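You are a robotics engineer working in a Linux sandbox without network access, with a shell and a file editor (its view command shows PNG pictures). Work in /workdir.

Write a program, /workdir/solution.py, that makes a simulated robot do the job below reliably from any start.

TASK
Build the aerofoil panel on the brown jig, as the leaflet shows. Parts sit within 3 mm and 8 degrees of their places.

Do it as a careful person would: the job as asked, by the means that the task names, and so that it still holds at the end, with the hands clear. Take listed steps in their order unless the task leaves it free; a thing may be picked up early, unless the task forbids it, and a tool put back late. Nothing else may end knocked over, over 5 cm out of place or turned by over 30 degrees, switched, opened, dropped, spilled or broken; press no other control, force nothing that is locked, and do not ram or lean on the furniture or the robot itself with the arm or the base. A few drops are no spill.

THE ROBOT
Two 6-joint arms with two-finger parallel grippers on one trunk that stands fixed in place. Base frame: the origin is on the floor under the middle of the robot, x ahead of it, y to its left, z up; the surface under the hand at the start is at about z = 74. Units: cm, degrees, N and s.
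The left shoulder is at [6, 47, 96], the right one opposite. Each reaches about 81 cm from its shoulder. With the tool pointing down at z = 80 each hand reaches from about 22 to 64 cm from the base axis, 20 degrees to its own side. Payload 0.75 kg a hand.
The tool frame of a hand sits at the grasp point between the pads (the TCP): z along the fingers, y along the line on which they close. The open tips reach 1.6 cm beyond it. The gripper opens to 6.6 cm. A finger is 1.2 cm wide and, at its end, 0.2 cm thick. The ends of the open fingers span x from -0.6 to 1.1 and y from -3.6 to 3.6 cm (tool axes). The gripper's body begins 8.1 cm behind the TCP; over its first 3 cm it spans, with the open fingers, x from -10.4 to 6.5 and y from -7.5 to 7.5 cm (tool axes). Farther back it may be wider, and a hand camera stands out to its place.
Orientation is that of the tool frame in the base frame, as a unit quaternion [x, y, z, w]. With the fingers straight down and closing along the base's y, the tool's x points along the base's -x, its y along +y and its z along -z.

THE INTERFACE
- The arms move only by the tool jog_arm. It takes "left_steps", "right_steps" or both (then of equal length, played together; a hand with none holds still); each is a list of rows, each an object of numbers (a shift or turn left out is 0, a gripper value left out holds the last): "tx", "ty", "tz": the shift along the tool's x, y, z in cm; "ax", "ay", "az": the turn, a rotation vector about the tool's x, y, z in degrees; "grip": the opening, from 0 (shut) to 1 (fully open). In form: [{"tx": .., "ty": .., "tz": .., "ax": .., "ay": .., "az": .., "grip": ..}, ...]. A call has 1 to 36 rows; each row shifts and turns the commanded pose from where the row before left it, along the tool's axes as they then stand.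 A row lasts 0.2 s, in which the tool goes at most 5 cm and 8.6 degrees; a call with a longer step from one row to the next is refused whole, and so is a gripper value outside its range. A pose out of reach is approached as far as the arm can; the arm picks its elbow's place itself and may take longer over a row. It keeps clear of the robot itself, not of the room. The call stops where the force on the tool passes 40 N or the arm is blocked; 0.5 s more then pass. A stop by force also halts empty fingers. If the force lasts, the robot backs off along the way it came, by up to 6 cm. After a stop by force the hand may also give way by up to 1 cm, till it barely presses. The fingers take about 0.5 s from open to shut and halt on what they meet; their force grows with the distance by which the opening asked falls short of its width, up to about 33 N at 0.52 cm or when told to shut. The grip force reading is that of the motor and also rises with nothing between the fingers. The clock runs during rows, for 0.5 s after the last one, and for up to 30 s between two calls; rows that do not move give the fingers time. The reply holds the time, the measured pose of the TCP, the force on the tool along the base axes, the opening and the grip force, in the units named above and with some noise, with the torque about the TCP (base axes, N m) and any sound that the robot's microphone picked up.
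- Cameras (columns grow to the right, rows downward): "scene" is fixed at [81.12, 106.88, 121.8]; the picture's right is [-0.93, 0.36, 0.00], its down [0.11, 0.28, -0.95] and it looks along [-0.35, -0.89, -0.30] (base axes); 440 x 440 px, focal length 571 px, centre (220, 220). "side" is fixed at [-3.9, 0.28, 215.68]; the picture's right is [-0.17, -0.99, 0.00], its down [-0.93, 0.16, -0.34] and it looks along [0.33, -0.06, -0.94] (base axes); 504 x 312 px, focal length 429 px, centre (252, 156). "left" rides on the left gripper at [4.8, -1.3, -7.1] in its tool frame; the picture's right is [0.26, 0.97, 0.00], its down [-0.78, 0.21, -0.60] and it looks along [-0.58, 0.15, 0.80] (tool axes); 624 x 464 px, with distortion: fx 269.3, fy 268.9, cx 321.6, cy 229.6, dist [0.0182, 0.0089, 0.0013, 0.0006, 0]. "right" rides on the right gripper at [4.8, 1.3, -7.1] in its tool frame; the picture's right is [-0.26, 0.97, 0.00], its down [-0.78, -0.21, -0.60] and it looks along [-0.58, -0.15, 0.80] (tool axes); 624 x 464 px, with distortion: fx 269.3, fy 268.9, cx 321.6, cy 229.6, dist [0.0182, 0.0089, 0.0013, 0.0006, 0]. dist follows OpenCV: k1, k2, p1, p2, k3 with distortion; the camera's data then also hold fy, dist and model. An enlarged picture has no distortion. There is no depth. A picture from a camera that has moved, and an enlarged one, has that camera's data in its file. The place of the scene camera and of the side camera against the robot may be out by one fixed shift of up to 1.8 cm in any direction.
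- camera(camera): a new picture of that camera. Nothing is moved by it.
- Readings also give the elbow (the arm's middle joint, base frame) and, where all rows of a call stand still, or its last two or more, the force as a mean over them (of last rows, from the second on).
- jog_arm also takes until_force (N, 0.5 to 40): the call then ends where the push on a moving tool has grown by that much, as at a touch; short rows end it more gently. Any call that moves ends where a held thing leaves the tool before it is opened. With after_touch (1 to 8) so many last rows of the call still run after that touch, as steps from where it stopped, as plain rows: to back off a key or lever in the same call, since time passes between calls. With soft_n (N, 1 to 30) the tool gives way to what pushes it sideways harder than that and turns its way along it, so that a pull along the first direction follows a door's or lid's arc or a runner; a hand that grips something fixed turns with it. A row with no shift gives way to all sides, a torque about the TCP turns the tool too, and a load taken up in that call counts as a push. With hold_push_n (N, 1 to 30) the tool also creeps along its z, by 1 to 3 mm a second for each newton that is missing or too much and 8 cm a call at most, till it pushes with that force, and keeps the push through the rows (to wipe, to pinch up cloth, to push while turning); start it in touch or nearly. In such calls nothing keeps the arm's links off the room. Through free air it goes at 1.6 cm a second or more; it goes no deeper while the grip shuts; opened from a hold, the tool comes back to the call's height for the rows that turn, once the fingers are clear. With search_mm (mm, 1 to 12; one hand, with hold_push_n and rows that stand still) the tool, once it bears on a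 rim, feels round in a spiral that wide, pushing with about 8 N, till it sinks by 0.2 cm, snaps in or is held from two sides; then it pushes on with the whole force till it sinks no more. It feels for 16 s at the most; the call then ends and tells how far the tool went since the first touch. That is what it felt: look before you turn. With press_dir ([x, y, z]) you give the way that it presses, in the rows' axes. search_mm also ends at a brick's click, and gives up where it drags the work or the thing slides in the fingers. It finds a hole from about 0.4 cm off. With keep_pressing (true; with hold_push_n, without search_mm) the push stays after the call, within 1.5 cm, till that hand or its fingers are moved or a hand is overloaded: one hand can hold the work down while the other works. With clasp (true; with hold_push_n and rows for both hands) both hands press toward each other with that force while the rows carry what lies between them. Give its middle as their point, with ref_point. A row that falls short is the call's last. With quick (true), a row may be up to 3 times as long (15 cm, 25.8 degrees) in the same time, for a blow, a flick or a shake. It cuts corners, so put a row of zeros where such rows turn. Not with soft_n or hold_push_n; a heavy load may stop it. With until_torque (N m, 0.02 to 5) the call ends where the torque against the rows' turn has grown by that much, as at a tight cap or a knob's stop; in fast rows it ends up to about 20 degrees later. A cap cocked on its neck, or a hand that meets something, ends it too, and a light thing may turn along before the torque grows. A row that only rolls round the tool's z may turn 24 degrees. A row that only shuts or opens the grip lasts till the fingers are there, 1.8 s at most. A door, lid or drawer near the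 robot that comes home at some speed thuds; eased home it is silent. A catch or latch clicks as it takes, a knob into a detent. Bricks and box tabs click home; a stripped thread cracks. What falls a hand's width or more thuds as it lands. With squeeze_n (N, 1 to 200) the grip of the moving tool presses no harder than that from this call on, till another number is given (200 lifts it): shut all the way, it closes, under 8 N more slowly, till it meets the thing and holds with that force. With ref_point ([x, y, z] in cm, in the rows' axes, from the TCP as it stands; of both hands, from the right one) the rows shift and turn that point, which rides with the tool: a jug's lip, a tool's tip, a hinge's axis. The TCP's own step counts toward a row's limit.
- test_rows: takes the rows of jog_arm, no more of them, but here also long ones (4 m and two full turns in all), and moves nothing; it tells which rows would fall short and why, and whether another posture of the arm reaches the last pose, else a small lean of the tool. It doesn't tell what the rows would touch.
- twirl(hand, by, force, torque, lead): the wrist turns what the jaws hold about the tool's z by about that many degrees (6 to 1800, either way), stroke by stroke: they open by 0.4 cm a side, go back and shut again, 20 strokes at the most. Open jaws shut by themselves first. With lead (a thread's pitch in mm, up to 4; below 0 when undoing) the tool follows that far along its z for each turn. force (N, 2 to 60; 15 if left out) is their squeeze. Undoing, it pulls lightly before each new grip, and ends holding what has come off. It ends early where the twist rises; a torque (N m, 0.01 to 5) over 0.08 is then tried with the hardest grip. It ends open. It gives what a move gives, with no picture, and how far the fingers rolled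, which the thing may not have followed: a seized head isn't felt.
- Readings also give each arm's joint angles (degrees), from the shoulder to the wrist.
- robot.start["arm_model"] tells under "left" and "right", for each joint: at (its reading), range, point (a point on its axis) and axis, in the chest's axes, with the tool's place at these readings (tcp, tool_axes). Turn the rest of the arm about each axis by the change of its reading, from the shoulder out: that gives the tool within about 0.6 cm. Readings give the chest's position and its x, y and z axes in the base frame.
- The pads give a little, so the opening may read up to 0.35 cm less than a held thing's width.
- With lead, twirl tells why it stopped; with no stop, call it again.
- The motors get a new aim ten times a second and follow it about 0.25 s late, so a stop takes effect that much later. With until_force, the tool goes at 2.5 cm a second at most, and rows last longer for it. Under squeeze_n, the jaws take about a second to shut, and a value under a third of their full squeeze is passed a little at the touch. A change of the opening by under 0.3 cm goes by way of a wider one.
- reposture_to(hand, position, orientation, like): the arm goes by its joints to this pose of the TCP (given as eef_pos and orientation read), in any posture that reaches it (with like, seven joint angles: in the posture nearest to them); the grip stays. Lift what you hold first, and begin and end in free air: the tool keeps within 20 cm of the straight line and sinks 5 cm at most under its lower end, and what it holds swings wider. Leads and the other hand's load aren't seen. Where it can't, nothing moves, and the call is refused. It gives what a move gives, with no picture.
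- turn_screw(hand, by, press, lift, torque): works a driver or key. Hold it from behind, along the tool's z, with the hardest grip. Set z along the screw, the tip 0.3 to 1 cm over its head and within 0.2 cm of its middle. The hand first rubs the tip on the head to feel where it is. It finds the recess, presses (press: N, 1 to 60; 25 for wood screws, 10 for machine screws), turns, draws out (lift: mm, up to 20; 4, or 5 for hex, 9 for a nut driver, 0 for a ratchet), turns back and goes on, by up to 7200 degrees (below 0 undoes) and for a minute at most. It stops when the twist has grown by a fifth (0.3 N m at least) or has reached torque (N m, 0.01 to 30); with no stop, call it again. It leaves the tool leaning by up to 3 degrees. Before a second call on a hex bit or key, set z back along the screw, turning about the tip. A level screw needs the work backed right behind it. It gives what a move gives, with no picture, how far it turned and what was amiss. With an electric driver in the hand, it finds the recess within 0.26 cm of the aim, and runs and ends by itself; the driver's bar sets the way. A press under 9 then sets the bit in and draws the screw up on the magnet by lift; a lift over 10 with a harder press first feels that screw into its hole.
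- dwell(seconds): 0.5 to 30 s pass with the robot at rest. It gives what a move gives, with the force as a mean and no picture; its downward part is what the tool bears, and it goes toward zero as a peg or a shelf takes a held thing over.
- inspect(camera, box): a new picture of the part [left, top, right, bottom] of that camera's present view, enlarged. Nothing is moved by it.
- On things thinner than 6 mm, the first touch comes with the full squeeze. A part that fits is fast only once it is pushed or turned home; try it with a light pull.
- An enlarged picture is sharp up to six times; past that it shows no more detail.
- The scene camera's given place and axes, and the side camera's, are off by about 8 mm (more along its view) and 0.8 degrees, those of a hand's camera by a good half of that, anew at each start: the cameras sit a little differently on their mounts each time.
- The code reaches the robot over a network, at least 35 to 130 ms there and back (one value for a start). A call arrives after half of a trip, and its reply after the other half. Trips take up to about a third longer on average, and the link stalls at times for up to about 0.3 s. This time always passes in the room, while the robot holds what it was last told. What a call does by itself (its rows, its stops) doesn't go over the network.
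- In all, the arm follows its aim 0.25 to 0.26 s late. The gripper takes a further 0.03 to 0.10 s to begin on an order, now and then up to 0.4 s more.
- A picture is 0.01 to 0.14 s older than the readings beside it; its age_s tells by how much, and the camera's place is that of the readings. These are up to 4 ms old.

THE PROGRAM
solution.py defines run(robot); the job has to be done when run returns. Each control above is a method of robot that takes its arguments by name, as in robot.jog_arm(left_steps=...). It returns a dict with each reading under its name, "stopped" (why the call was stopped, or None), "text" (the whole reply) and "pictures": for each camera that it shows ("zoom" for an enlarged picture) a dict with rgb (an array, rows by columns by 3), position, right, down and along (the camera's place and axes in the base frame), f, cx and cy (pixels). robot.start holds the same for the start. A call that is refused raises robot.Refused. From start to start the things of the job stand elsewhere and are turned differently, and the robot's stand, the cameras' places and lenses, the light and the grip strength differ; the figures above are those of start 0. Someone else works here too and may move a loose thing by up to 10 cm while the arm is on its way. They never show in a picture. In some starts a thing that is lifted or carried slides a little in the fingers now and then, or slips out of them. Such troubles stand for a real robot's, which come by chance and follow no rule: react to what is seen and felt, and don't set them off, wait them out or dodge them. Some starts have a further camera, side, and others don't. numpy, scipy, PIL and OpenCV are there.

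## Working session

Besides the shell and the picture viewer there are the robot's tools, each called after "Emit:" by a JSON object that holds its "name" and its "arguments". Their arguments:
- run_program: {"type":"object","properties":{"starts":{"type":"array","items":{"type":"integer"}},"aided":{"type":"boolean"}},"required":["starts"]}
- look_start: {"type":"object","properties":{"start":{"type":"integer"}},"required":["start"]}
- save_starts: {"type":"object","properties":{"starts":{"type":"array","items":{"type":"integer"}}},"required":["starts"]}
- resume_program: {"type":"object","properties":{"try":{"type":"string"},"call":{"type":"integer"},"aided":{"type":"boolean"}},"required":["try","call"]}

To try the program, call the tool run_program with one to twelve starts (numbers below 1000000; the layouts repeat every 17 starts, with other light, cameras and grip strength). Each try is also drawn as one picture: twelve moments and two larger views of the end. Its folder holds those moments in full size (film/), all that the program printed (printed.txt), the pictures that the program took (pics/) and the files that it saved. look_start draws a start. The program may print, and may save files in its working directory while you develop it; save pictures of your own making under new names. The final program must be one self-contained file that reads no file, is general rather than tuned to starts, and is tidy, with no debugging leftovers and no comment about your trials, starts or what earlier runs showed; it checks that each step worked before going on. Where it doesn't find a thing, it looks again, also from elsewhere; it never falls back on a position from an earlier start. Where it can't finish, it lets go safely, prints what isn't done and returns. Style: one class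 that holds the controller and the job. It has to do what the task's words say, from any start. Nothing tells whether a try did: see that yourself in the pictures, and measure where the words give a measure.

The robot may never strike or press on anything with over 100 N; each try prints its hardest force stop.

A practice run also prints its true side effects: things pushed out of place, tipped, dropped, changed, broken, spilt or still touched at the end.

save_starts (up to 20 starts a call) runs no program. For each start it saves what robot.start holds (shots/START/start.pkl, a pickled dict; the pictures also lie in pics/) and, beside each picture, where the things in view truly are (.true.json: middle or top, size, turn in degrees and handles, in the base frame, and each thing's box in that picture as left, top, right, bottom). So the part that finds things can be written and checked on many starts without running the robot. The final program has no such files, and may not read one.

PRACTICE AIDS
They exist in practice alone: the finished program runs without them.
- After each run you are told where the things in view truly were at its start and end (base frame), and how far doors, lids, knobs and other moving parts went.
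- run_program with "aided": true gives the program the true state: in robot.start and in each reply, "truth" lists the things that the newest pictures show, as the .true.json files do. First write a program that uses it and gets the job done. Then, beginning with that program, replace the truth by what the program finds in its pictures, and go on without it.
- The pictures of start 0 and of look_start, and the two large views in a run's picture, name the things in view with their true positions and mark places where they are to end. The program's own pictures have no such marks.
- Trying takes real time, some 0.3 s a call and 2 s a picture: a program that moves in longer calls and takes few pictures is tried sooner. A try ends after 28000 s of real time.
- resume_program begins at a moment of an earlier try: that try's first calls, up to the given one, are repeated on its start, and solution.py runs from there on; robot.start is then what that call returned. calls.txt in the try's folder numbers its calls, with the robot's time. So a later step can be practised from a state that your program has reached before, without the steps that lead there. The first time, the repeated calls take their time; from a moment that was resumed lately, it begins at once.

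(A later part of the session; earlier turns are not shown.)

```bash
cd /workdir; cat src/x1.py src/y_debug.py src/z_run.py; cat dev/t.sh dev/v.py dev/lib.py dev/ed.py; ls dev runs
```

```text
import base64, zlib


def f2(v, n=2):
    return '[' + ' '.join(f'{x:.{n}f}'.replace('0.', '.', 1) if abs(x) < 1 else f'{x:.{n}f}' for x in np.ravel(v)) + ']'


class Exp(PanelBuilder):
    """Logs everything into trace.txt, and scenes into log.pkl."""
    def __init__(self, robot):
        if STATE:
            fake = dict(f=1, cx=1, cy=1, right=[1, 0, 0], down=[0, 1, 0], along=[0, 0, 1], position=[0, 0, 0], rgb=np.zeros((9, 9, 3)))
            robot.start = dict(robot.start, pictures=dict(left=fake, right=fake))
        super().__init__(robot)
        self.scenes, self.trace, self.depth, self.log = {}, open('trace.txt', 'w'), 0, []
        self.snaps, self.out = {}, ''
    def say(self, *a):
        print(f'{self.robot.n:4d}', ' ' * self.depth, *a, file=self.trace, flush=True)
    def rel(self, T):
        v = log6(inv(self.jig.place) @ T); return f2(v[:3]) + f2(v[3:], 1)
    def drive(self, arm, aims, rest=0, width=None, **o):
        q0, a0 = arm.q.copy(), arm.aim.copy()
        try:
            super().drive(arm, aims, rest, width, **o)
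        except Failed:
            self.say('STOP', [s for s in self.robot.last['text'].split('\n') if 'reach' in s or 'stop' in s or 'heard' in s]); raise
        finally:
            self.log.append(dict(n=self.robot.n, arm=arm.name, q0=q0, a0=a0, q=arm.q.copy(), aim=arm.aim.copy(), slack=arm.slack.copy(), rest=rest, rows=len(aims), held=arm.held is not None, adrift=arm.adrift, force=arm.force, width=arm.width, tool=arm.tool(), strain=arm.strain(), text=self.robot.last['text']))
        if width is not None and not len(aims): self.say('grip', arm.name[0], width, '->', arm.width, self.robot.last[arm.name + '_gripper_force'])
    def look(self, arm):
        view = super().look(arm); view.n = self.robot.n; self.keep(view); return view
    def keep(self, view):
        self.scenes[view.n] = dict(camera=view.camera, arm=view.arm.name, mount=view.arm.mount, width=view.arm.width, jig=self.jig.place, ref=len(self.reference.edges),
                                   hold=view.arm.hold if view.arm.held else None, bodies=[(a.width, a.body.place) for a in self.arms],
                                   things=[(t.kind.name, t.place, t.seat is not None, self.holder(t) is not None) for t in self.things if t.kind],
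                                   fixtures={k: getattr(self, k).place for k in ('leaflet', 'rack', 'stand')})
    def calibrate(self, view, start=None):
        ok = super().calibrate(view, start); self.keep(view)
        if not ok or (self.rack.place is not None and (view.share[0] < .6 or abs(view.share[2][:3]).max() > .12)): self.say('cal', view.arm.name[0], ok, f'{view.share[0]:.2f}', view.share[1], f2(view.share[2]))
        return ok
    def track(self, views, thing, frame, *sigmas):
        view = views[0]; view.share = 0, 0, np.zeros(6)
        ok = super().track(views, thing, frame, *sigmas)
        for v in views: self.keep(v)
        self.say('track', view.arm.name[0], 'ok' if ok else 'FAILED', f2(view.share[:2]), f2(view.share[2][:3]) + f2(view.share[2][3:], 1), '@', self.rel(thing.place)); return ok
    def rub(self, arm, size):
        T = arm.tool(); super().rub(arm, size); self.say('rub', size, f2(arm.tool()[:3, 3] - T[:3, 3]))
    def note(self, thing):
        super().note(thing)
        if thing in self.things: self.say('note', thing.kind.name, f'{thing.merit:.2f}', self.rel(thing.place), thing in self.things)
    def find_again(self, view, thing):
        b = thing.place
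        try: super().find_again(view, thing)
        finally: self.keep(view); self.say('again', f'{thing.merit:.2f}', f2(log6(inv(b) @ thing.place)))
    def steady(self, arm, goal, *a, **k):
        n = self.robot.n; super().steady(arm, goal, *a, **k); T = arm.tool()
        self.say('steady', self.robot.n - n, f2(T[:3, 3] - goal[:3, 3]), f2(log6(T @ inv(goal))[3:], 1))
    def lower(self, arm, goal, *a, **k):
        n = len(self.log); super().lower(arm, goal, *a, **k)
        self.say('lower', ' '.join(f2(l['tool'][:3, 3] - goal[:3, 3])[:-1] + f" s{l['strain']:.1f}]" for l in self.log[n:]))
    def misfit(self, thing, place):
        m = super().misfit(thing, place); self.say('misfit', f2(m)); return m
    def recover(self):
        self.say('RECOVER', repr(sys.exc_info()[1])); super().recover()
    def get_bearings(self):
        if STATE: self.restore(pickle.loads(zlib.decompress(base64.b64decode(STATE))))
        else: super().get_bearings()
    def survey(self):
        if not STATE: super().survey(); self.out += f' s:{self.robot.n}'
    def search(self, kind, count=1):
        if len(self.loose(kind)) < count: self.say('SEARCH', kind.name, count)
        super().search(kind, count)
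    def check_panel(self):
        self.snaps[20] = self.snapshot(); self.say('=== 20 check'); super().check_panel()
    def fill(self, seat):
        k = self.steps.index(seat)
        if self.filled(seat) or (ONLY and k not in ONLY): return
        self.snaps.setdefault(k, self.snapshot()); n = self.robot.n; self.say(f'=== {k} {seat.name} {seat.place[1, 3]:.1f}')
        try: super().fill(seat)
        finally:
            if self.robot.n - n > 60 or self.failures: self.out += f' {k}:{self.robot.n - n}' + '!' * self.failures
    def snapshot(self):
        arms = [{k: getattr(a, k) for k in 'errors trim slack sag parked adrift aim mount q width'.split()} for a in self.arms]
        return dict(arms=arms, cov=self.covariance, fix={k: getattr(self, k).place for k in ('jig', 'room', 'leaflet', 'rack', 'stand')}, hints=[(k.name, p) for k, p in self.hints],
                    things=[(t.kind.name, t.place, t.merit, None if t.seat is None else self.steps.index(t.seat)) for t in self.things if t.kind], n=self.robot.n)
    def restore(self, s):
        for a, d in zip(self.arms, s['arms']):
            a.__dict__.update(d)
        self.covariance, self.hints, self.robot.n = s['cov'], [(self.kinds[k], p) for k, p in s.get('hints', [])], s['n']
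        for k, T in s['fix'].items(): getattr(self, k).place = T
        for name, T, merit, k in s['things']:
            t = Thing(self.kinds[name].shape, T, self.kinds[name]); t.merit, t.seat = merit, None if k is None else self.steps[k]; self.things.append(t)
            if t.seat and 'rib' in name: self.reference = Shape().add(self.reference, np.eye(4)).add(t.shape, t.seat.place)
        self.move_hands()


def traced(name):
    def f(self, *a):
        arm = a[0]; g = a[-1]
        extra = f"tip{f2(carry(g[0], (.24, 0, 1.62)), 1)} z{f2(g[0][:3, 2], 1)} cam{f2(g[0][:3, 0], 1)}" if isinstance(g, tuple) else ''
        self.say(name.upper(), arm.name, extra); self.depth += 1
        try: return getattr(PanelBuilder, name)(self, *a)
        finally: self.depth -= 1
    f.__name__ = name
    setattr(Exp, name, f)


for _n in ('pick', 'hand_over', 'put_down', 'insert', 'set_aside'): traced(_n)


def run(robot):
    import io, contextlib
    B = Exp(Recorder(robot)); t0 = time.process_time(); text = io.StringIO()
    try:
        with contextlib.redirect_stdout(text): B.build()
    except Exception:
        traceback.print_exc(limit=-3, file=sys.stdout)
    print('jig', f2(B.jig.place[:2, 3], 1), B.out, f'cpu {time.process_time() - t0:.0f}', text.getvalue().strip().split('\n')[-1][:70])
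    pickle.dump(dict(log=B.log, scenes=B.scenes, snaps=B.snaps), open('log.pkl', 'wb'))


import pickle, time, os, sys, traceback
from PIL import Image
np.set_printoptions(precision=2, suppress=True, linewidth=200)


def overlay(view, items, screens=None, scale=1):
    im = cv2.resize(np.clip(view.rgb, 0, 255).astype(np.uint8), None, fx=scale, fy=scale, interpolation=cv2.INTER_CUBIC)
    for k, (shape, place) in enumerate(items):
        scr = np.concatenate([view.fingers] + [carry(T, s.triangles) for s, T in items if T is not place]) if screens is None else screens
        P, _ = view.edges(shape, place, scr, 2.5 / scale)
        for u in (view.pixel(carry(place, P)) + .5) * scale - .5:
            im[int(round(u[1])), int(round(u[0]))] = [(0, 255, 0), (255, 0, 255), (0, 255, 255), (255, 255, 0)][k % 4]
    return im


class Recorder:
    def __init__(self, robot):
        self.robot, self.start, self.n, self.pictures = robot, robot.start, 0, []
    def __getattr__(self, name):
        if name.startswith('__') or name == 'robot':
        f = getattr(self.robot, name)
        if not callable(f) or isinstance(f, type):
            return f
        def g(**k):
            self.n += 1
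            self.last = f(**k)
            return self.last
        return g


def run(robot):
    PanelBuilder(robot).build()
#!/bin/sh
# t.sh RUN from to [width]: the trace between two calls;  t.sh RUN: failures
cd /workdir/runs
if [ -z "$2" ]; then grep -h "RECOVER\|STOP\|SEARCH\|ASIDE" $1/trace.txt | sed "s/RECOVER Failed//" | cut -c1-170
else awk -v a=$2 -v b=$3 '$1>=a && $1<=b' $1/trace.txt | grep -v "grip . 6.6" | cut -c1-${4:-170}; fi
"v.py RUN n.. [s=scale] [c=l,t,r,b] [raw=1] [cols=3]"
from lib import *
run=sys.argv[1];o=dict(a.split('=') for a in sys.argv[2:] if '=' in a);d=load_run(run);sc=float(o.get('s',1));ims=[]
for n in [int(a) for a in sys.argv[2:] if '=' not in a]:
    n=min(d['scenes'],key=lambda k:abs(k-n-.1));B,v=scene(run,n,d)
    if 'raw' in o: B.things=[]
    im=draw(B,v,sc);l,t,r,b=(np.array(eval(o.get('c','0,0,624,400')))*sc).astype(int);im=im[t:b,l:r].copy();cv2.putText(im,str(n),(4,16),0,.6,(255,255,0),2);ims.append(im)
tile(ims,min(len(ims),int(o.get('cols',3))),'/workdir/tmp/m.png')
import pickle,time,sys
exec(''.join(open(f'/workdir/src/{n}.py').read() for n in('a_geom','b_view','c_arm','d_shapes','d_kinds','e_core','f_find','g_plan','h_move','i_job','y_debug')))
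def load_shots(run):
    out={}
    for k,s in pickle.load(open(f'/workdir/runs/{run}/log.pkl','rb'))[1].items():
        v=View(s['pic']);v.camera,v.fingers,v.zoom,v.info=s['camera'],s['fingers'],s['zoom'],s;out[k]=v;v.free=v.valid.copy()
        for t in v.pixel(v.fingers): cv2.fillConvexPoly(v.free,np.clip(t,-3000,3000).astype(np.int32),0)
    return out
def ortho(v,T,u,w,ppc=90,name=None,items=()):
    "plane x-z of the frame T (in room)"
    U,W=np.meshgrid(np.arange(*u,1/ppc),np.arange(w[1],w[0],-1/ppc))
    P=carry(T,np.stack([U,0*U,W],-1))
    im=np.clip(v.sample(v.rgb,v.project(P)),0,255)
    im=(255*(im/255)**.7).astype(np.uint8).copy()
    for a in range(int(np.ceil(u[0])),int(u[1])+1):
        x=int(round((a-u[0])*ppc));im[::4,min(x,im.shape[1]-1)]=(255,0,0);cv2.putText(im,str(a),(x+2,12),0,.45,(255,0,0))
    for a in range(int(np.ceil(w[0])),int(w[1])+1):
        y=int(round((w[1]-a)*ppc));im[min(y,im.shape[0]-1),::4]=(255,0,0);cv2.putText(im,str(a),(2,y-2),0,.45,(255,0,0))
    for poly in items:
        for a,b in zip(poly,np.roll(poly,-1,0)):
            for t in np.linspace(0,1,int(np.linalg.norm(np.subtract(a,b))*ppc/4)+2):
                p=np.array(a)*(1-t)+np.array(b)*t
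                x,y=int(round((p[0]-u[0])*ppc)),int(round((w[1]-p[1])*ppc))
                if 0<=x<im.shape[1] and 0<=y<im.shape[0]: im[y,x]=(0,255,0)
    if name: Image.fromarray(im).save(name)
    return im
def tile(ims,cols,name,scale=1):
    h=max(i.shape[0] for i in ims);w=max(i.shape[1] for i in ims)
    M=np.zeros((h*((len(ims)+cols-1)//cols),w*cols,3),np.uint8)
    for k,i in enumerate(ims): M[k//cols*h:k//cols*h+i.shape[0],k%cols*w:k%cols*w+i.shape[1]]=i
    Image.fromarray(cv2.resize(M,None,fx=scale,fy=scale,interpolation=cv2.INTER_AREA)).save(name)
def bundle(make,par,free,views,places,reaches=(6,4,3,2,2),sig=(.15,.25),extra=None,part=(1,1,.01,.01,.01,5),world=None):
    """places: of the shape in each camera (start); world: the shape's place in the room (common prior)"""
    par=dict(par);places=list(places);nv=len(views)
    for reach in reaches:
        S=make(par);others=[make({**par,f:par[f]+1e-4}) for f in free];obs=[]
        for v,T in zip(views,places):
            scr=v.fingers if extra is None else np.concatenate([v.fingers,carry(inv(v.camera),extra)])
            P,N=v.edges(S,T,scr,2)
            a,b=S.edges[:,0],S.edges[:,1];d=b-a
            t=np.clip(((P[:,None]-a)*d).sum(2)/np.maximum((d*d).sum(1),1e-9),0,1);i=np.linalg.norm(a+t[...,None]*d-P[:,None],axis=2).argmin(1);t=t[np.arange(len(P)),i][:,None]
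            D=np.array([(o.edges[i,0]*(1-t)+o.edges[i,1]*t-P)/1e-4 for o in others]).reshape(len(free),len(P),3)
            C=carry(T,P);z=v.zoom**.7;o,s=v.steps_across(v.pixel(C),N,reach*z)
            g=np.c_[N,-(N*C[:,:2]).sum(1)/C[:,2]]*(v.f/C[:,2:])@T[:3,:3]
            obs.append((o/z,np.clip((s-.03)/.08,0,1),np.c_[g,np.radians(np.cross(P,g)),np.einsum('knd,nd->nk',D,g)]/z))
        x=np.zeros(6*nv+6+len(free))
        for it in range(12):
            w0=max(.5,reach*1.0*.75**it);H=np.eye(len(x))*1.;b=np.zeros(len(x));st=[]
            ii=np.arange(6*nv,6*nv+6);H[ii,ii]+=1/np.array(part)**2
            for k,(o,s,A) in enumerate(obs):
                ii=np.r_[6*k:6*k+6,6*nv+6:len(x)]
                r=o-(A@x[ii])[:,None];w=s*np.exp(-(r/w0)**2);j=w.argmax(1);a=np.arange(len(j));r=r[a,j];w=w[a,j]
                H[np.ix_(ii,ii)]+=A.T@(A*w[:,None])*2;b[ii]+=A.T@(w*r)*2;st.append((len(r),(w>.2).mean(),np.sqrt((w*r*r).sum()/max(w.sum(),1e-9))))
                e=log6(inv(places[k])@inv(views[k].camera)@world);W=np.linalg.inv(doubt(*sig));ii=np.r_[6*k:6*k+6,6*nv:6*nv+6];A=np.c_[np.eye(6),-np.eye(6)]
                H[np.ix_(ii,ii)]+=A.T@W@A;b[ii]+=A.T@W@(e-A@x[ii])
            x+=np.linalg.solve(H,b)
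        places=[T@exp6(x[6*k:6*k+6]) for k,T in enumerate(places)];world=world@exp6(x[6*nv:6*nv+6])
        for i,f in enumerate(free): par[f]+=x[6*nv+6+i]
    sd=np.sqrt(np.diag(np.linalg.inv(H)))[6*nv+6:]
    print(' '.join(f'{k}={par[k]:.3f}'+(f'({s:.2f})' if s>.012 else '') for k,s in zip(free,sd)))
    print(' '.join(f'[{n} {a:.2f} {r:.2f}]' for n,a,r in st), log6(world))
    print(np.array([log6(inv(world)@v.camera@T) for v,T in zip(views,places)]))
    return par,places,world
def search(v,S,world,r=.8,dyaw=20):
    best=None
    for yaw in np.arange(-dyaw,dyaw+1,5):
        T=inv(v.camera)@world@spin('z',yaw);a=np.arange(-r,r+.01,.08);Ts=T@shift(*grid(a,a))
        s=v.scores(*v.edges(S,T,v.fingers,6),Ts,2*v.zoom**.7)
        if best is None or s.max()>best[0]: best=s.max(),Ts[s.argmax()]
    return best[1]

import json,glob
class Stub: pass
def builder(st,J=None):
    r=Stub();r.start=pickle.load(open(f'/workdir/shots/{st%17}/start.pkl','rb'));B=PanelBuilder(r)
    if J is not None: B.jig.place=J;B.furnish()
    return B
def truth(st):
    T={}
    for f in glob.glob(f'/workdir/shots/{st%17}/pics/*.true.json'):
        for t in json.load(open(f))['things']: T[tuple(t['centre'])]=t
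    return list(T.values())
def load_run(run):
    d=pickle.load(open(f'/workdir/runs/{run}/log.pkl','rb'))
    files=sorted((f for f in glob.glob(f'/workdir/runs/{run}/pics/*.png') if not os.path.basename(f).startswith('000')),key=lambda f:int(os.path.basename(f).split('_')[0]))
    ns=sorted(d['scenes']);d['files']=dict(zip(ns,files[len(files)-len(ns):]));return d
_B={}
def scene(run,n,d=None):
    "builder with the world as at picture n, and the view"
    d=d or load_run(run);s=d['scenes'][n];f=d['files'][n]
    pic=json.load(open(f[:-3]+'json'));pic['rgb']=np.array(Image.open(f).convert('RGB'))
    st=int(run.split('start')[1].split('_')[0]);B=_B.get(st) or builder(st);_B[st]=B
    B.things=B.things[:8];B.jig.place=s['jig'];B.reference=B.jig.shape
    if s['jig'] is not None: B.furnish()
    for k,T in s['fixtures'].items(): getattr(B,k).place=T
    for a,(w,T) in zip(B.arms,s['bodies']): a.body.shape,a.body.place,a.width,a.held=gripper(opened(w,0)),T,w,None
    arm=getattr(B,s['arm']);arm.mount=s['mount']
    for name,T,seated,held in s['things']:
        t=Thing(B.kinds[name].shape,T,B.kinds[name]);t.seat=True if seated else None;B.things.append(t)
        if seated and 'rib' in name: B.reference=Shape().add(B.reference,np.eye(4)).add(t.shape,inv(B.jig.place)@T)
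        if held:
            a=arm if s['hold'] is not None else B.other(arm);a.held=t;a.hold=inv(a.body.place)@T
    v=View(pic);v.camera,v.arm=s['camera'],arm;v.fingers=carry(inv(arm.mount),arm.body.shape.triangles);v.free=v.valid.copy()
    for t in v.pixel(v.fingers): cv2.fillConvexPoly(v.free,np.clip(t,-3000,3000).astype(np.int32),0)
    return B,v
def draw(B,v,scale=1,gamma=.75):
    im=(255*(np.clip(v.rgb,0,255)/255)**gamma).astype(np.uint8);im=cv2.resize(im,None,fx=scale,fy=scale,interpolation=cv2.INTER_CUBIC)
    for t in B.things:
        if t.place is None or not len(t.shape.edges): continue
        T=inv(v.camera)@t.place;P,_,_=v.edges(t.shape,T,B.screens(v,t),3.5/scale)
        c=(255,0,255) if B.holder(t) else (0,255,255) if t.kind and t.seat is None else (0,255,0)
        for u in (v.pixel(carry(T,P))+.5)*scale-.5: im[int(round(u[1])),int(round(u[0]))]=c
    return im
def sub(f,a,b,n=1):
    s=open(f'/workdir/src/{f}.py').read();assert s.count(a)>=1,(f,a);assert n==0 or s.count(a)==1,('many',f,a);open(f'/workdir/src/{f}.py','w').write(s.replace(a,b))
def between(f,a,b,new):
    "replace from a up to (not including) b"
    s=open(f'/workdir/src/{f}.py').read();assert s.count(a)==1,(f,a,s.count(a));i=s.index(a);j=len(s) if b is None else s.index(b,i+1);open(f'/workdir/src/{f}.py','w').write(s[:i]+new+s[j:])
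dev:
a1.py
a10.py
a11.py
a12.py
a13.py
a2.py
a3.py
a4.py
a5.py
a6.py
a7.py
a8.py
a9.py
b1.py
b2.py
b3.py
b4.py
b5.py
b6.py
b7.py
c1.py
c2.py
c3.py
c4.py
c5.py
c6.py
c7.py
c8.py
c9.py
d1.py
d2.py
d3.py
d4.py
d5.py
d6.py
e1.py
e2.py
e3.py
e4.py
ed.py
exp_base.py
h1.py
lib.py
off.py
ofit.py
old
p0_geom.py
p1_arm.py
s1.py
sag.py
t.sh
v.py

runs:
002_start0
003_start0
004_start0
005_start0
006_start0
007_start0
008_start0
009_start0
010_start0
011_start0
012_start0
013_start0
014_start0
015_start1
015_start10
015_start12
015_start15
015_start2
015_start4
015_start5
015_start8
016_start0
017_start0
018_start0
019_start0
020_start0
021_start0
022_start0
023_start0
024_start0
025_start0
026_start1
026_start2
026_start3
026_start4
```

```bash
cd /workdir; for s in 1 2 3 4; do echo "== $s"; dev/t.sh 026_start$s | cut -c1-110; done; dev/t.sh 026_start2 660 780 200
```

```text
== 1
 544  ('the foam block does not go in')
 595  ('the foam block does not go in')
 605  ('the right arm has no free way')
 605  ('the right arm has no free way')
 605  ('the right arm has no free way')
 605  ('the right arm has no free way')
 605  ('the right arm has no free way')
 660  ('the foam block does not go in')
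 710  ('the foam block does not go in')
 774  ('the foam block does not go in')
 776  SET_ASIDE right 
== 2
 700  ('the fingers did not close on a part')
 711  ('the fingers did not close on a part')
 719  ('the fingers did not close on a part')
 727  ('the fingers did not close on a part')
 738  ('the fingers did not close on a part')
 740  ('a tray is not where it was')
 740  SEARCH tray 1
 744  ('a tray is not where it was')
 744  SEARCH tray 1
 756  ('a tray is not where it was')
 756  SEARCH tray 1
 771  ('the fingers did not close on a part')
 773  ('a tray is not where it was')
== 3
 200  ('the right arm has no free way')
 237  ("a pose is out of the left arm's reach")
 237  ("a pose is out of the left arm's reach")
 237  ("a pose is out of the left arm's reach")
 301  ('the right arm has no free way')
 545  ('the foam block does not go in')
 623  ('the foam block does not go in')
 675  ('the foam block does not go in')
 747  ('the foam block does not go in')
 765  ('the right arm does not get to a pose')
 825  ('the right arm does not get to a pose')
 875  ('a foam block is not where it was')
 891  ('the right arm has no free way')
 936  ('the fingers did not close on a part')
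 938  ('a foam block is not where it was')
 986  SEARCH foam block 1
 996  ('a foam block is not where it was')
 996  SEARCH foam block 1
1004  ('there is no way to bring a foam block to its place')
1004  SEARCH foam block 1
1008  ('there is no way to bring a foam block to its place')
1008  ('there is no way to bring a foam block to its place')
1008  SEARCH foam block 1
1012  ('there is no way to bring a foam block to its place')
1012  ('there is no way to bring a foam block to its place')
1012  SEARCH foam block 1
1020  ('a foam block is not where it was')
1020  SEARCH foam block 1
1028  ('a foam block is not where it was')
1028  SEARCH foam block 1
1036  ('a foam block is not where it was')
1036  SEARCH foam block 1
1046  ('a foam block is not where it was')
== 4
  99  ('the right arm has no free way')
 101  ('the right arm has no free way')
 552  ('the fingers did not close on a part')
 554  ('a foam block is not where it was')
 660   steady 0 [.09 -.18 .17] [.2 .2 -.2]
 663   steady 2 [-.07 -.03 .03] [-.2 .2 -.1]
 664   grip r 0 -> 3.97 33.0
 665   grip l 2.4 -> 2.35 0.1
 668   track r ok [.61 .50] [-.15 .01 .24][.3 -2.0 -.6] @ [-15.35 -3.06 27.06][19.7 -73.6 104.1]
 668  INSERT right 
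 672   track r ok [.63 .44] [-.17 .03 .28][.5 -1.7 -.6] @ [-.12 -.03 3.73][.0 -.2 .2]
 672   steady 0 [.07 -.04 .33] [.0 -.2 .2]
 673   track r ok [.63 .45] [-.17 .03 .29][.5 -1.7 -.6] @ [-.09 -.05 3.74][.1 -.2 .2]
 675   steady 2 [-.01 -.01 -.17] [-.3 -.0 -.2]
 681   lower [-.05 .20 3.00 s0.2] [-.04 .04 2.49 s0.1] [-.03 -.05 1.97 s0.0] [.03 -.07 1.58 s0.1] [.13 .06 1.45 s0.3] [.19 .15 1.42 s0.6]
 682   track r ok [.69 .48] [-.07 -.06 .38][.4 -3.0 -.4] @ [.08 .20 1.27][.3 .3 .5]
 682   misfit [.36 1.28]
 683   rub 0.3 [-.01 -.12 .02]
 683   lower 
 684   track r ok [.62 .45] [-.17 .03 .28][.6 -1.6 -.6] @ [-.02 .03 1.31][.3 -.9 .4]
 684   misfit [.18 1.33]
 685   grip r 4.6 -> 4.58 0.0
 688   track r ok [.62 .54] [-.10 .00 .42][.4 -.6 -.1] @ [-.30 .00 .42][.4 -.6 -.1]
 688   misfit [.11 .43]
 688  PICK right tip[.0 .0 1.2] z[-.7 .0 -.7] cam[-.7 .0 .7]
 690   again 1.68 [-.35 -.03 -1.06 .49 -.84 -.92]
 690  PICK right tip[.0 .0 1.1] z[.5 .0 -.9] cam[.9 .0 .5]
 692   again 1.78 [-.19 .01 .04 -.03 -.17 -.13]
 693   steady 0 [-.02 .08 .24] [-.0 .0 .2]
 697   steady 3 [-.04 -.12 -.02] [-.2 .2 -.3]
 698   grip r 0 -> 4.78 32.8
 699   grip r 5.5 -> 5.48 0.1
 700  RECOVER Failed('the fingers did not close on a part')
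 700  PICK right tip[.0 .0 1.1] z[.5 .0 -.9] cam[.9 .0 .5]
 702   again 1.85 [.05 -.19 2.50 -1.68 179.65 .48]
 702  PICK right tip[.2 .0 1.1] z[.5 .0 .9] cam[.9 .0 -.5]
 704   again 1.73 [.03 -.09 .35 -.17 .12 -.12]
 705   steady 0 [-.10 -.09 .30] [.1 -.1 .2]
 708   steady 2 [-.02 -.02 .03] [.0 .2 .0]
 709   grip r 0 -> 4.78 33.1
 710   grip r 5.5 -> 5.48 0.2
 711  RECOVER Failed('the fingers did not close on a part')
 711  PICK right tip[-.1 .0 1.1] z[-.5 .0 .9] cam[-.9 .0 -.5]
 713   again 1.82 [.04 -.08 -.38 -.17 .26 .12]
 714   steady 0 [.02 -.03 .28] [.2 -.2 .2]
 716   steady 1 [-.09 -.03 .01] [-.2 .2 -.1]
 717   grip r 0 -> 4.76 32.9
 718   grip r 5.5 -> 5.48 0.0
 719  RECOVER Failed('the fingers did not close on a part')
 719  PICK right tip[.2 .0 1.1] z[.5 .0 .9] cam[.9 .0 -.5]
 721   again 1.73 [.02 -.05 .38 -.17 .18 .01]
 722   steady 0 [-.21 .05 .22] [-.1 -.2 .2]
 724   steady 1 [-.05 -.02 -.07] [-.0 .2 -.2]
 725   grip r 0 -> 4.78 33.1
 726   grip r 5.5 -> 5.48 0.0
 727  RECOVER Failed('the fingers did not close on a part')
 727  PICK right tip[-.1 .0 1.1] z[-.5 .0 .9] cam[-.9 .0 -.5]
 729   again 1.86 [.01 .04 .35 -.25 .66 .13]
 730   steady 0 [-.08 .13 .33] [-.1 -.3 -.2]
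 735   steady 4 [.08 .09 .15] [-.0 -.2 .3]
 736   grip r 0 -> 4.78 32.9
 737   grip r 5.5 -> 5.48 0.0
 738  RECOVER Failed('the fingers did not close on a part')
 738  PICK right tip[.2 .0 1.1] z[.5 .0 .9] cam[-.9 .0 .5]
 740   again 1.86 [.00 .00 .00 .00 .00 .00]
 740  RECOVER Failed('a tray is not where it was')
 740  SEARCH tray 1
 742  note tray 1.63 [.09 .04 -.62][.6 .2 179.7] True
 742  PICK right tip[.0 .0 1.2] z[.7 .0 -.7] cam[-.7 .0 -.7]
 744   again 1.63 [.00 .00 .00 .00 .00 .00]
 744  RECOVER Failed('a tray is not where it was')
 744  SEARCH tray 1
 754  note tray 1.61 [.16 .04 -.62][.5 .2 179.9] True
 754  PICK right tip[.0 .0 1.1] z[.5 .0 -.9] cam[-.9 .0 -.5]
 756   again 1.61 [.00 .00 .00 .00 .00 .00]
 756  RECOVER Failed('a tray is not where it was')
 756  SEARCH tray 1
 758  note tray 1.70 [-1.39 .08 1.74][-127.7 .4 -126.5] True
 758  PICK right tip[-.3 .0 .9] z[-.9 .0 .5] cam[.5 .0 .9]
 760   again 1.88 [.40 .07 1.28 -.19 -89.32 -.10]
 760  PICK right tip[-.1 .0 1.1] z[-.5 .0 .9] cam[-.9 .0 -.5]
 762   again 1.82 [.00 -.09 .94 -.08 .35 -.25]
 763   steady 0 [-.12 .05 .26] [.0 .3 -.1]
 768   steady 4 [.12 .04 .16] [.3 -.4 .1]
 769   grip r 0 -> 4.78 32.6
 770   grip r 5.5 -> 5.48 0.0
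 771  RECOVER Failed('the fingers did not close on a part')
 771  PICK right tip[.2 .0 1.1] z[.5 .0 .9] cam[-.9 .0 .5]
 773   again 1.82 [.00 .00 .00 .00 .00 .00]
 773  RECOVER Failed('a tray is not where it was')
```

```bash
cd /workdir/dev; python v.py 026_start2 684 688 s=2.2 c=130,90,500,400 cols=2
```

```text
(no output)
```

View /workdir/tmp/m.png

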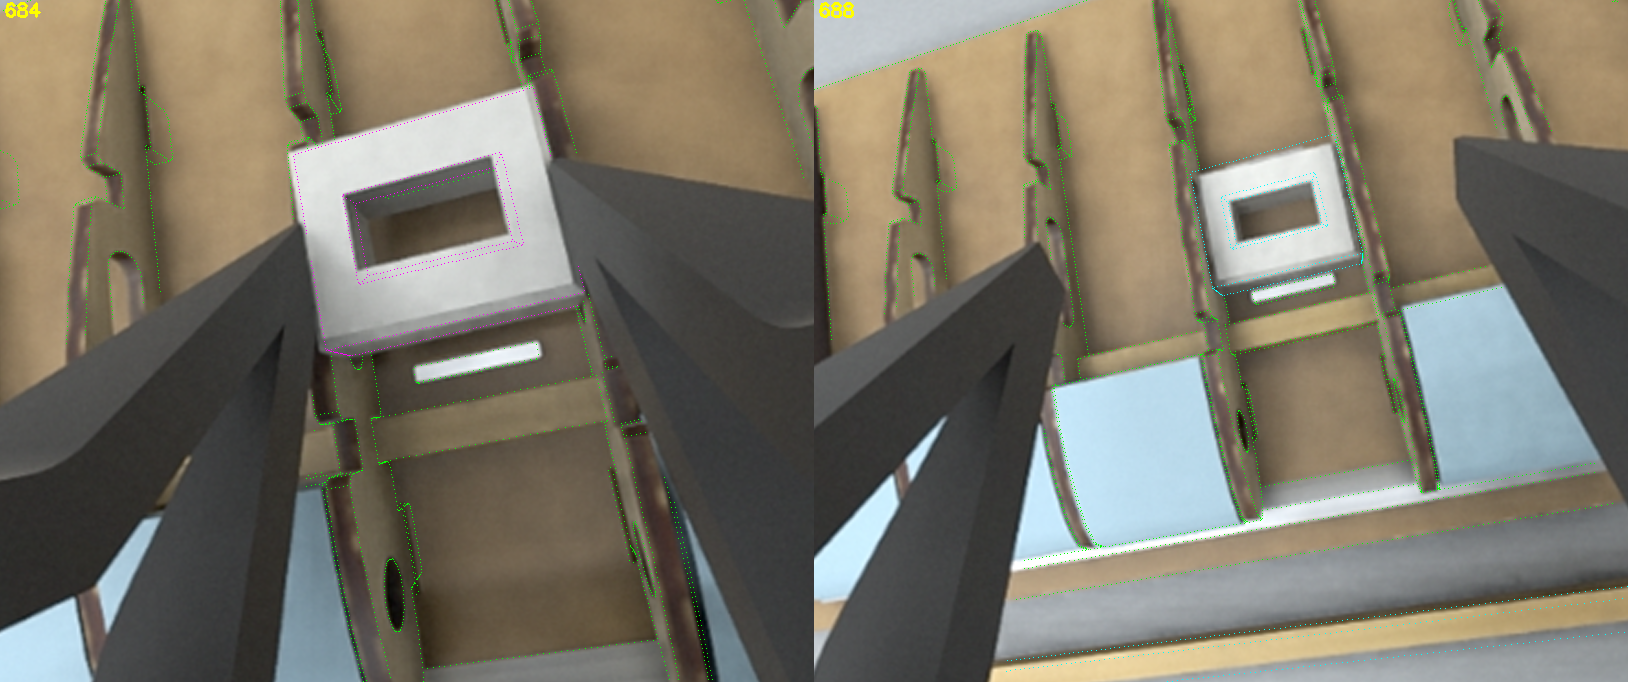

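```bash
cd /workdir; grep "note tray" runs/026_start*/trace.txt | cut -c1-120; dev/t.sh 026_start2 630 668 150
```

```text
runs/026_start1/trace.txt:  56  note tray 1.72 [-17.82 -31.42 -1.80][.3 .0 17.1] True
runs/026_start1/trace.txt:  58  note tray 1.90 [-17.59 -31.56 -1.97][.1 .0 15.9] True
runs/026_start2/trace.txt:  58  note tray 1.78 [-19.94 -41.65 -1.74][-.1 .0 170.1] True
runs/026_start2/trace.txt: 742  note tray 1.63 [.09 .04 -.62][.6 .2 179.7] True
runs/026_start2/trace.txt: 754  note tray 1.61 [.16 .04 -.62][.5 .2 179.9] True
runs/026_start2/trace.txt: 758  note tray 1.70 [-1.39 .08 1.74][-127.7 .4 -126.5] True
runs/026_start3/trace.txt:  52  note tray 1.88 [6.44 -49.12 -1.85][.0 .1 159.8] True
runs/026_start3/trace.txt:  54  note tray 1.92 [6.42 -49.10 -1.88][-.1 .1 160.1] True
runs/026_start4/trace.txt:  48  note tray 1.82 [24.51 -22.98 -1.92][.0 -.1 38.5] True
 630   again 2.01 [.05 .04 1.60 .27 179.90 -.15]
 630  PICK right tip[-.0 .0 1.1] z[-.0 .0 1.0] cam[-1.0 .0 -.0]
 632   again 1.96 [.05 .02 1.64 -.23 -179.65 .09]
 632  PICK right tip[.0 .0 1.1] z[.5 .0 -.9] cam[.9 .0 .5]
 634   again 2.02 [.05 -.01 1.65 .10 179.65 -.11]
 634  PICK right tip[.2 .0 1.1] z[.5 .0 .9] cam[.9 .0 -.5]
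 636   again 2.01 [.00 .00 .01 .03 .00 .10]
 637   steady 0 [.04 .09 .10] [.1 .2 .2]
 639   steady 1 [-.07 -.08 .03] [.1 .2 -.0]
 640   grip r 0 -> 3.97 33.2
 642   track r ok [.84 .79] [.12 .01 -.17][-.2 -.6 -.2] @ [-19.93 -41.77 5.22][16.0 178.3 -.2]
 642  HAND_OVER right tip[-1.4 -.1 .8] z[-.9 -.5 .0] cam[-.5 .9 .0]
 644   track r ok [.85 .72] [.12 .01 -.18][-.1 -1.1 -.3] @ [-29.00 1.87 20.02][-17.1 -164.9 -36.7]
 646   track l ok [.58 .58] [.13 -.02 -.00][-1.4 .2 -.5] @ [-28.92 2.05 20.29][-17.0 -165.9 -35.6]
 648   steady 1 [-.06 -.01 -.06] [.1 .0 .0]
 650   steady 1 [.03 -.03 .07] [.1 -.1 .2]
 651   grip l 0 -> 1.45 33.0
 652   grip r 4.9 -> 4.87 0.0
 655   track l ok [.62 .51] [.60 .01 -.66][-.3 1.7 -.2] @ [-28.91 2.61 20.59][-14.5 -165.3 -37.3]
 655  HAND_OVER left tip[.0 .0 1.2] z[.7 .0 -.7] cam[.7 .0 .7]
 657   track l ok [.66 .53] [-.02 .03 .03][-.6 -.0 .2] @ [-15.24 -3.45 26.87][21.7 -74.3 103.5]
 659   track r ok [.61 .46] [-.12 .93 -.09][.6 -.2 -1.4] @ [-14.35 -3.39 27.36][20.3 -75.1 104.4]
 660   steady 0 [.09 -.18 .17] [.2 .2 -.2]
 663   steady 2 [-.07 -.03 .03] [-.2 .2 -.1]
 664   grip r 0 -> 3.97 33.0
 665   grip l 2.4 -> 2.35 0.1
 668   track r ok [.61 .50] [-.15 .01 .24][.3 -2.0 -.6] @ [-15.35 -3.06 27.06][19.7 -73.6 104.1]
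 668  INSERT right 
```

```bash
cd /workdir/dev; python v.py 026_start2 630 632 634 636 s=2.2 c=200,130,440,330 cols=4 raw=1; cp ../tmp/m.png ../tmp/a.png;  python v.py 026_start2 630 632 634 636 s=2.2 c=200,130,440,330 cols=4; python -c "
from PIL import Image
a,b=Image.open('../tmp/a.png'),Image.open('../tmp/m.png');m=Image.new('RGB',(a.width,2*a.height));m.paste(a,(0,0));m.paste(b,(0,a.height));m.save('../tmp/m.png')"
```

```text
(no output)
```

View /workdir/tmp/m.png

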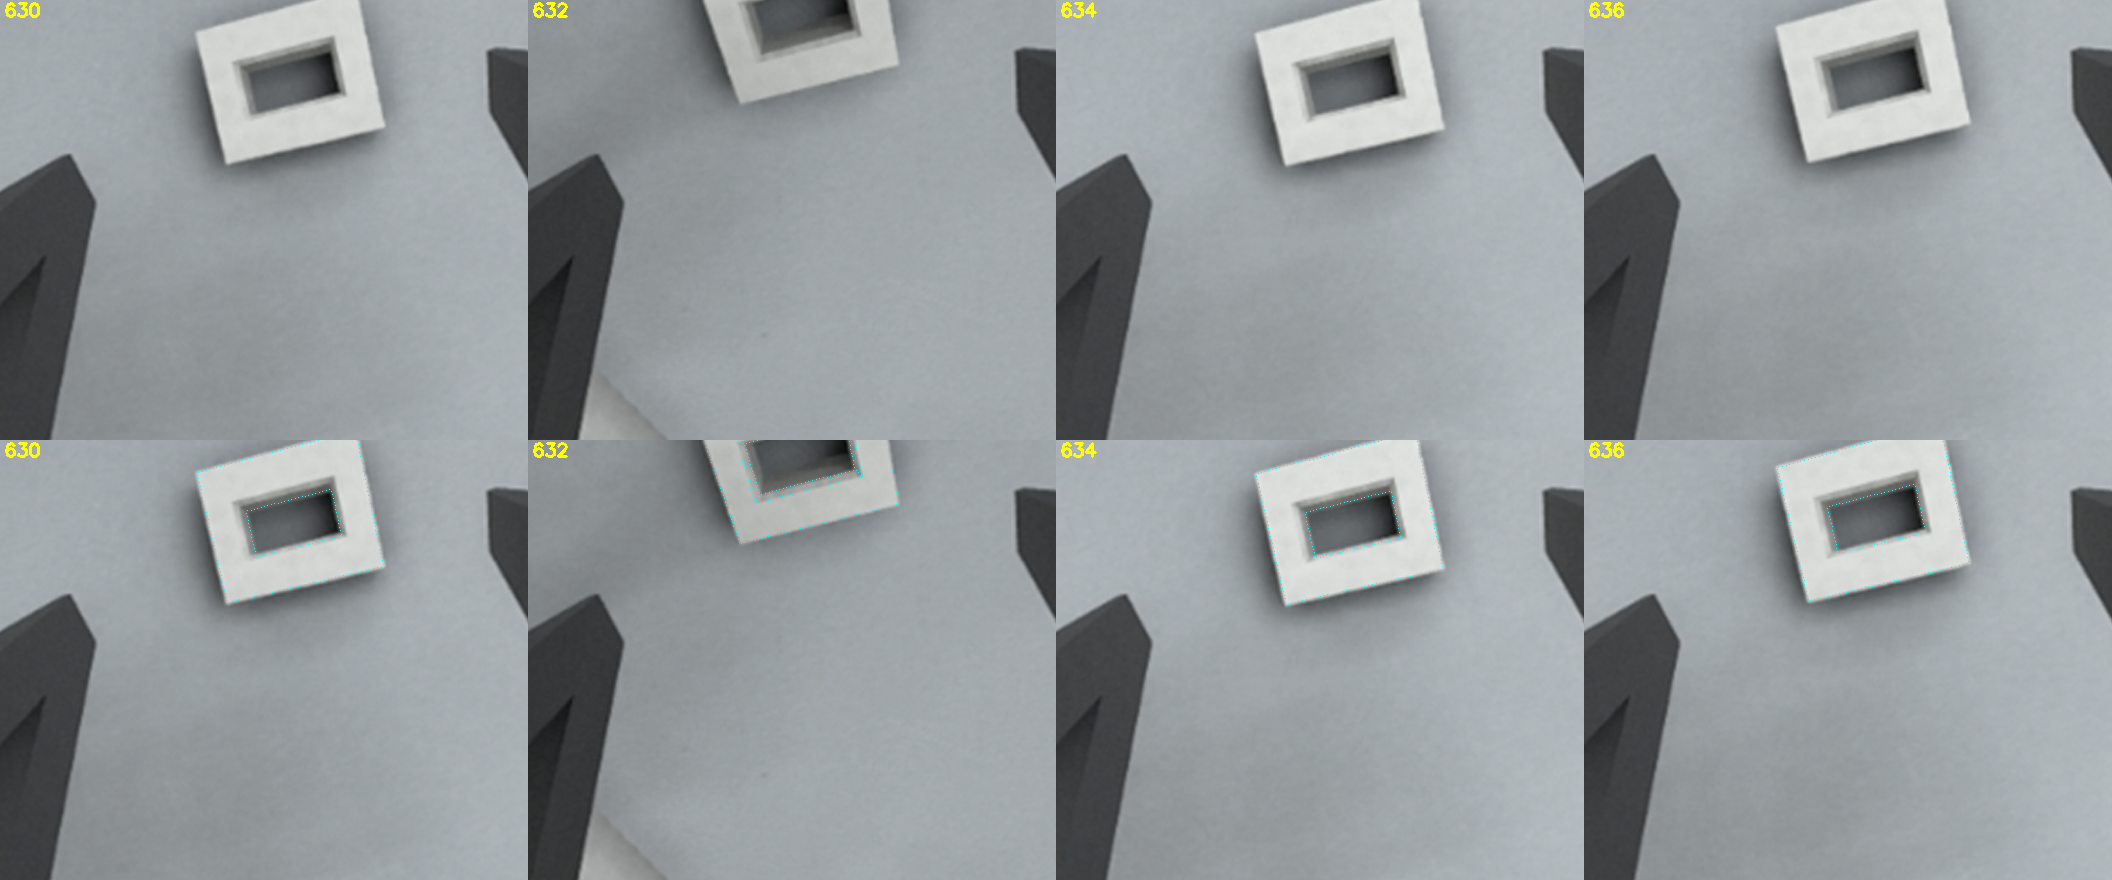

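```bash
cd /workdir; for s in 1 2 3 4; do echo "== $s"; grep -A2 "grip . [0-9.]* -> " runs/026_start$s/trace.txt | grep -B1 "misfit" | grep -v "^--" | paste - - | awk '{print $1,$5,$6,$7,$8,$9,$10,$11,$(NF-1),$NF}' | cut -c1-80 | paste - - ; done; grep -B3 -A1 "^ 486" runs/026_start1/trace.txt | cut -c1-150
```

```text
== 1
91 [.95 .88] [-.02 .01 -.01][.0 1.1 .0] [.03 -.00]	133 [.73 .61] [.04 -.00 -.13][1.2 -.7 -.1] [.04 -.03]
176 [.74 .60] [.01 -.03 -.08][.9 -.5 -.2] [.09 -.01]	221 [.83 .64] [.05 -.00 -.09][1.6 .1 -.1] [.07 -.07]
269 [.82 .62] [.06 .00 -.09][2.0 .3 .0] [.08 -.05]	298 [.88 .73] [-.06 .01 -.01][.5 .3 -.1] [.06 .04]
328 [.89 .77] [-.03 -.02 -.09][.8 .3 -.2] [.08 -.05]	362 [.89 .73] [.00 -.02 -.11][.8 .2 -.1] [.06 -.08]
396 [.84 .72] [.01 -.01 -.09][1.4 .9 -.2] [.08 .03]	425 [.97 .82] [-.15 .03 .06][-.1 1.1 .1] [.13 .10]
461 [.91 .89] [.09 .07 .10][-.2 -.4 .3] [.11 .11]	486 [.73 .58] [-.07 .00 .35][.4 -.2 -.2] [.08 .36]
== 2
95 [.93 .88] [.01 .05 .01][-.1 -1.3 .0] [.05 .05]	136 [.76 .67] [.09 -.11 -.22][-1.2 -.9 .1] [.12 -.09]
188 [.86 .71] [.03 -.02 -.06][1.9 .6 -.1] [.08 .02]	232 [.87 .70] [.03 -.01 -.07][2.0 .4 .0] [.07 -.01]
283 [.81 .66] [-.06 .01 .03][.6 .0 -.1] [.06 .04]	333 [.83 .69] [-.05 .00 .01][.6 .2 .1] [.05 .04]
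364 [.86 .74] [-.04 .01 -.04][.6 .3 -.2] [.05 -.01]	392 [.88 .75] [.03 -.03 -.04][.6 .2 -.1] [.07 -.02]
423 [.89 .71] [.01 -.00 -.02][1.5 -.2 -.1] [.06 .01]	451 [.91 .85] [.04 .01 .02][.2 -.1 -.7] [.05 .02]
477 [.89 .85] [-.02 .06 .05][.0 -.1 -.1] [.06 .05]	503 [.99 .97] [.05 .06 .04][-.1 .1 .0] [.08 .04]
532 [.98 .96] [.04 .03 .03][.1 .5 -.1] [.06 .05]	582 [.91 .86] [.03 .09 .03][.2 .3 .1] [.10 .04]
627 [.99 .97] [-.13 .09 .00][-.2 -.7 .0] [.17 .02]	688 [.62 .54] [-.10 .00 .42][.4 -.6 -.1] [.11 .43]
== 3
94 [.89 .82] [-.01 -.05 -.01][-.0 -.6 -.0] [.06 -.00]	141 [.86 .69] [.05 .03 -.16][1.6 -.7 .0] [.03 -.05]
187 [.92 .81] [.03 -.00 -.07][.7 -.1 -.0] [.03 -.05]	236 [.82 .74] [-.00 -.02 -.02][-.2 .7 .1] [.03 .07]
289 [.87 .72] [.01 .01 -.00][.3 .0 -.1] [.03 .00]	339 [.88 .72] [.02 -.01 -.00][.3 -.0 -.1] [.04 .00]
376 [.88 .78] [.02 -.02 -.05][.5 .1 -.0] [.04 -.04]	407 [.90 .78] [.01 -.01 -.11][.5 .2 -.1] [.05 -.08]
438 [.89 .72] [-.05 .02 -.08][1.7 -.0 .0] [.06 -.08]	465 [.98 .84] [-.13 -.06 .05][-.1 2.2 .1] [.10 .12]
490 [.96 .87] [.13 -.01 .27][.3 -2.0 -.1] [.08 .34]	847 [.97 .90] [-.07 .04 -.04][-.3 -.4 -.2] [.10 -.02]
873 [.97 .94] [-.17 .03 -.00][-.1 .1 -.4] [.18 .00]	927 [1.00 .99] [.00 -.05 .05][-.1 .1 .0] [.05 .06]
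986 [1.00 .98] [.06 -.03 .04][-.1 .5 .1] [.08 .05]	
== 4
99 [.90 .81] [.00 .04 -.04][.1 1.8 -.1] [.04 -.02]	149 [.85 .73] [.05 .02 -.16][1.6 -.6 -.0] [.04 -.06]
197 [.90 .75] [.03 -.00 -.10][.6 -.3 -.0] [.03 -.06]	244 [.91 .76] [.02 -.00 -.06][.7 -.2 -.2] [.05 -.04]
293 [.80 .72] [-.01 -.05 -.02][-.3 .8 .1] [.06 .10]	343 [.85 .73] [-.00 .00 -.01][-.1 .1 -.1] [.02 .01]
374 [.83 .68] [.01 -.02 -.05][.9 .1 -.1] [.06 -.04]	404 [.80 .64] [.01 -.05 -.11][.7 .0 -.3] [.10 -.11]
433 [.77 .62] [-.05 .02 -.09][1.6 .3 -.2] [.07 -.05]	459 [.96 .90] [.05 -.03 .01][-.2 .1 .3] [.07 .02]
486 [.99 .94] [.06 -.04 .02][-.0 -.1 -.2] [.07 .02]	512 [.99 .93] [.05 -.05 .04][-.1 .1 .3] [.08 .05]
542 [.92 .85] [-.02 .02 .07][-.5 1.4 .3] [.05 .11]	580 [.95 .80] [.02 .09 .07][.3 -5.5 .3] [.15 .24]
616 [.96 .88] [.00 -.03 -.01][-.2 .2 -.2] [.03 -.00]	649 [.77 .60] [.14 -.03 -.16][-.3 -2.7 -.3] [.11 -.10]
683 [.83 .71] [.10 .07 .06][.3 .1 -.1] [.12 .06]	720 [.93 .85] [.02 -.03 .01][-.0 .6 -.0] [.05 .03]
758 [.90 .85] [-.01 .06 -.09][-.1 -.0 .0] [.07 -.05]	791 [.80 .71] [.12 .10 -.02][.8 .4 -.2] [.15 .01]
 482   misfit [.22 -.10]
 483   grip r 4.6 -> 4.65 0.0
 485   grip r 6.6 -> 6.6 0.1
 486   track r ok [.73 .58] [-.07 .00 .35][.4 -.2 -.2] @ [-6.07 -4.60 .35][.4 -.2 -.2]
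 486   misfit [.08 .36]
 486  PICK right tip[1.1 .0 1.6] z[.0 .0 -1.0] cam[-1.0 .0 -.0]
 488   again 2.07 [.14 -.01 .03 .07 -.06 .60]
```

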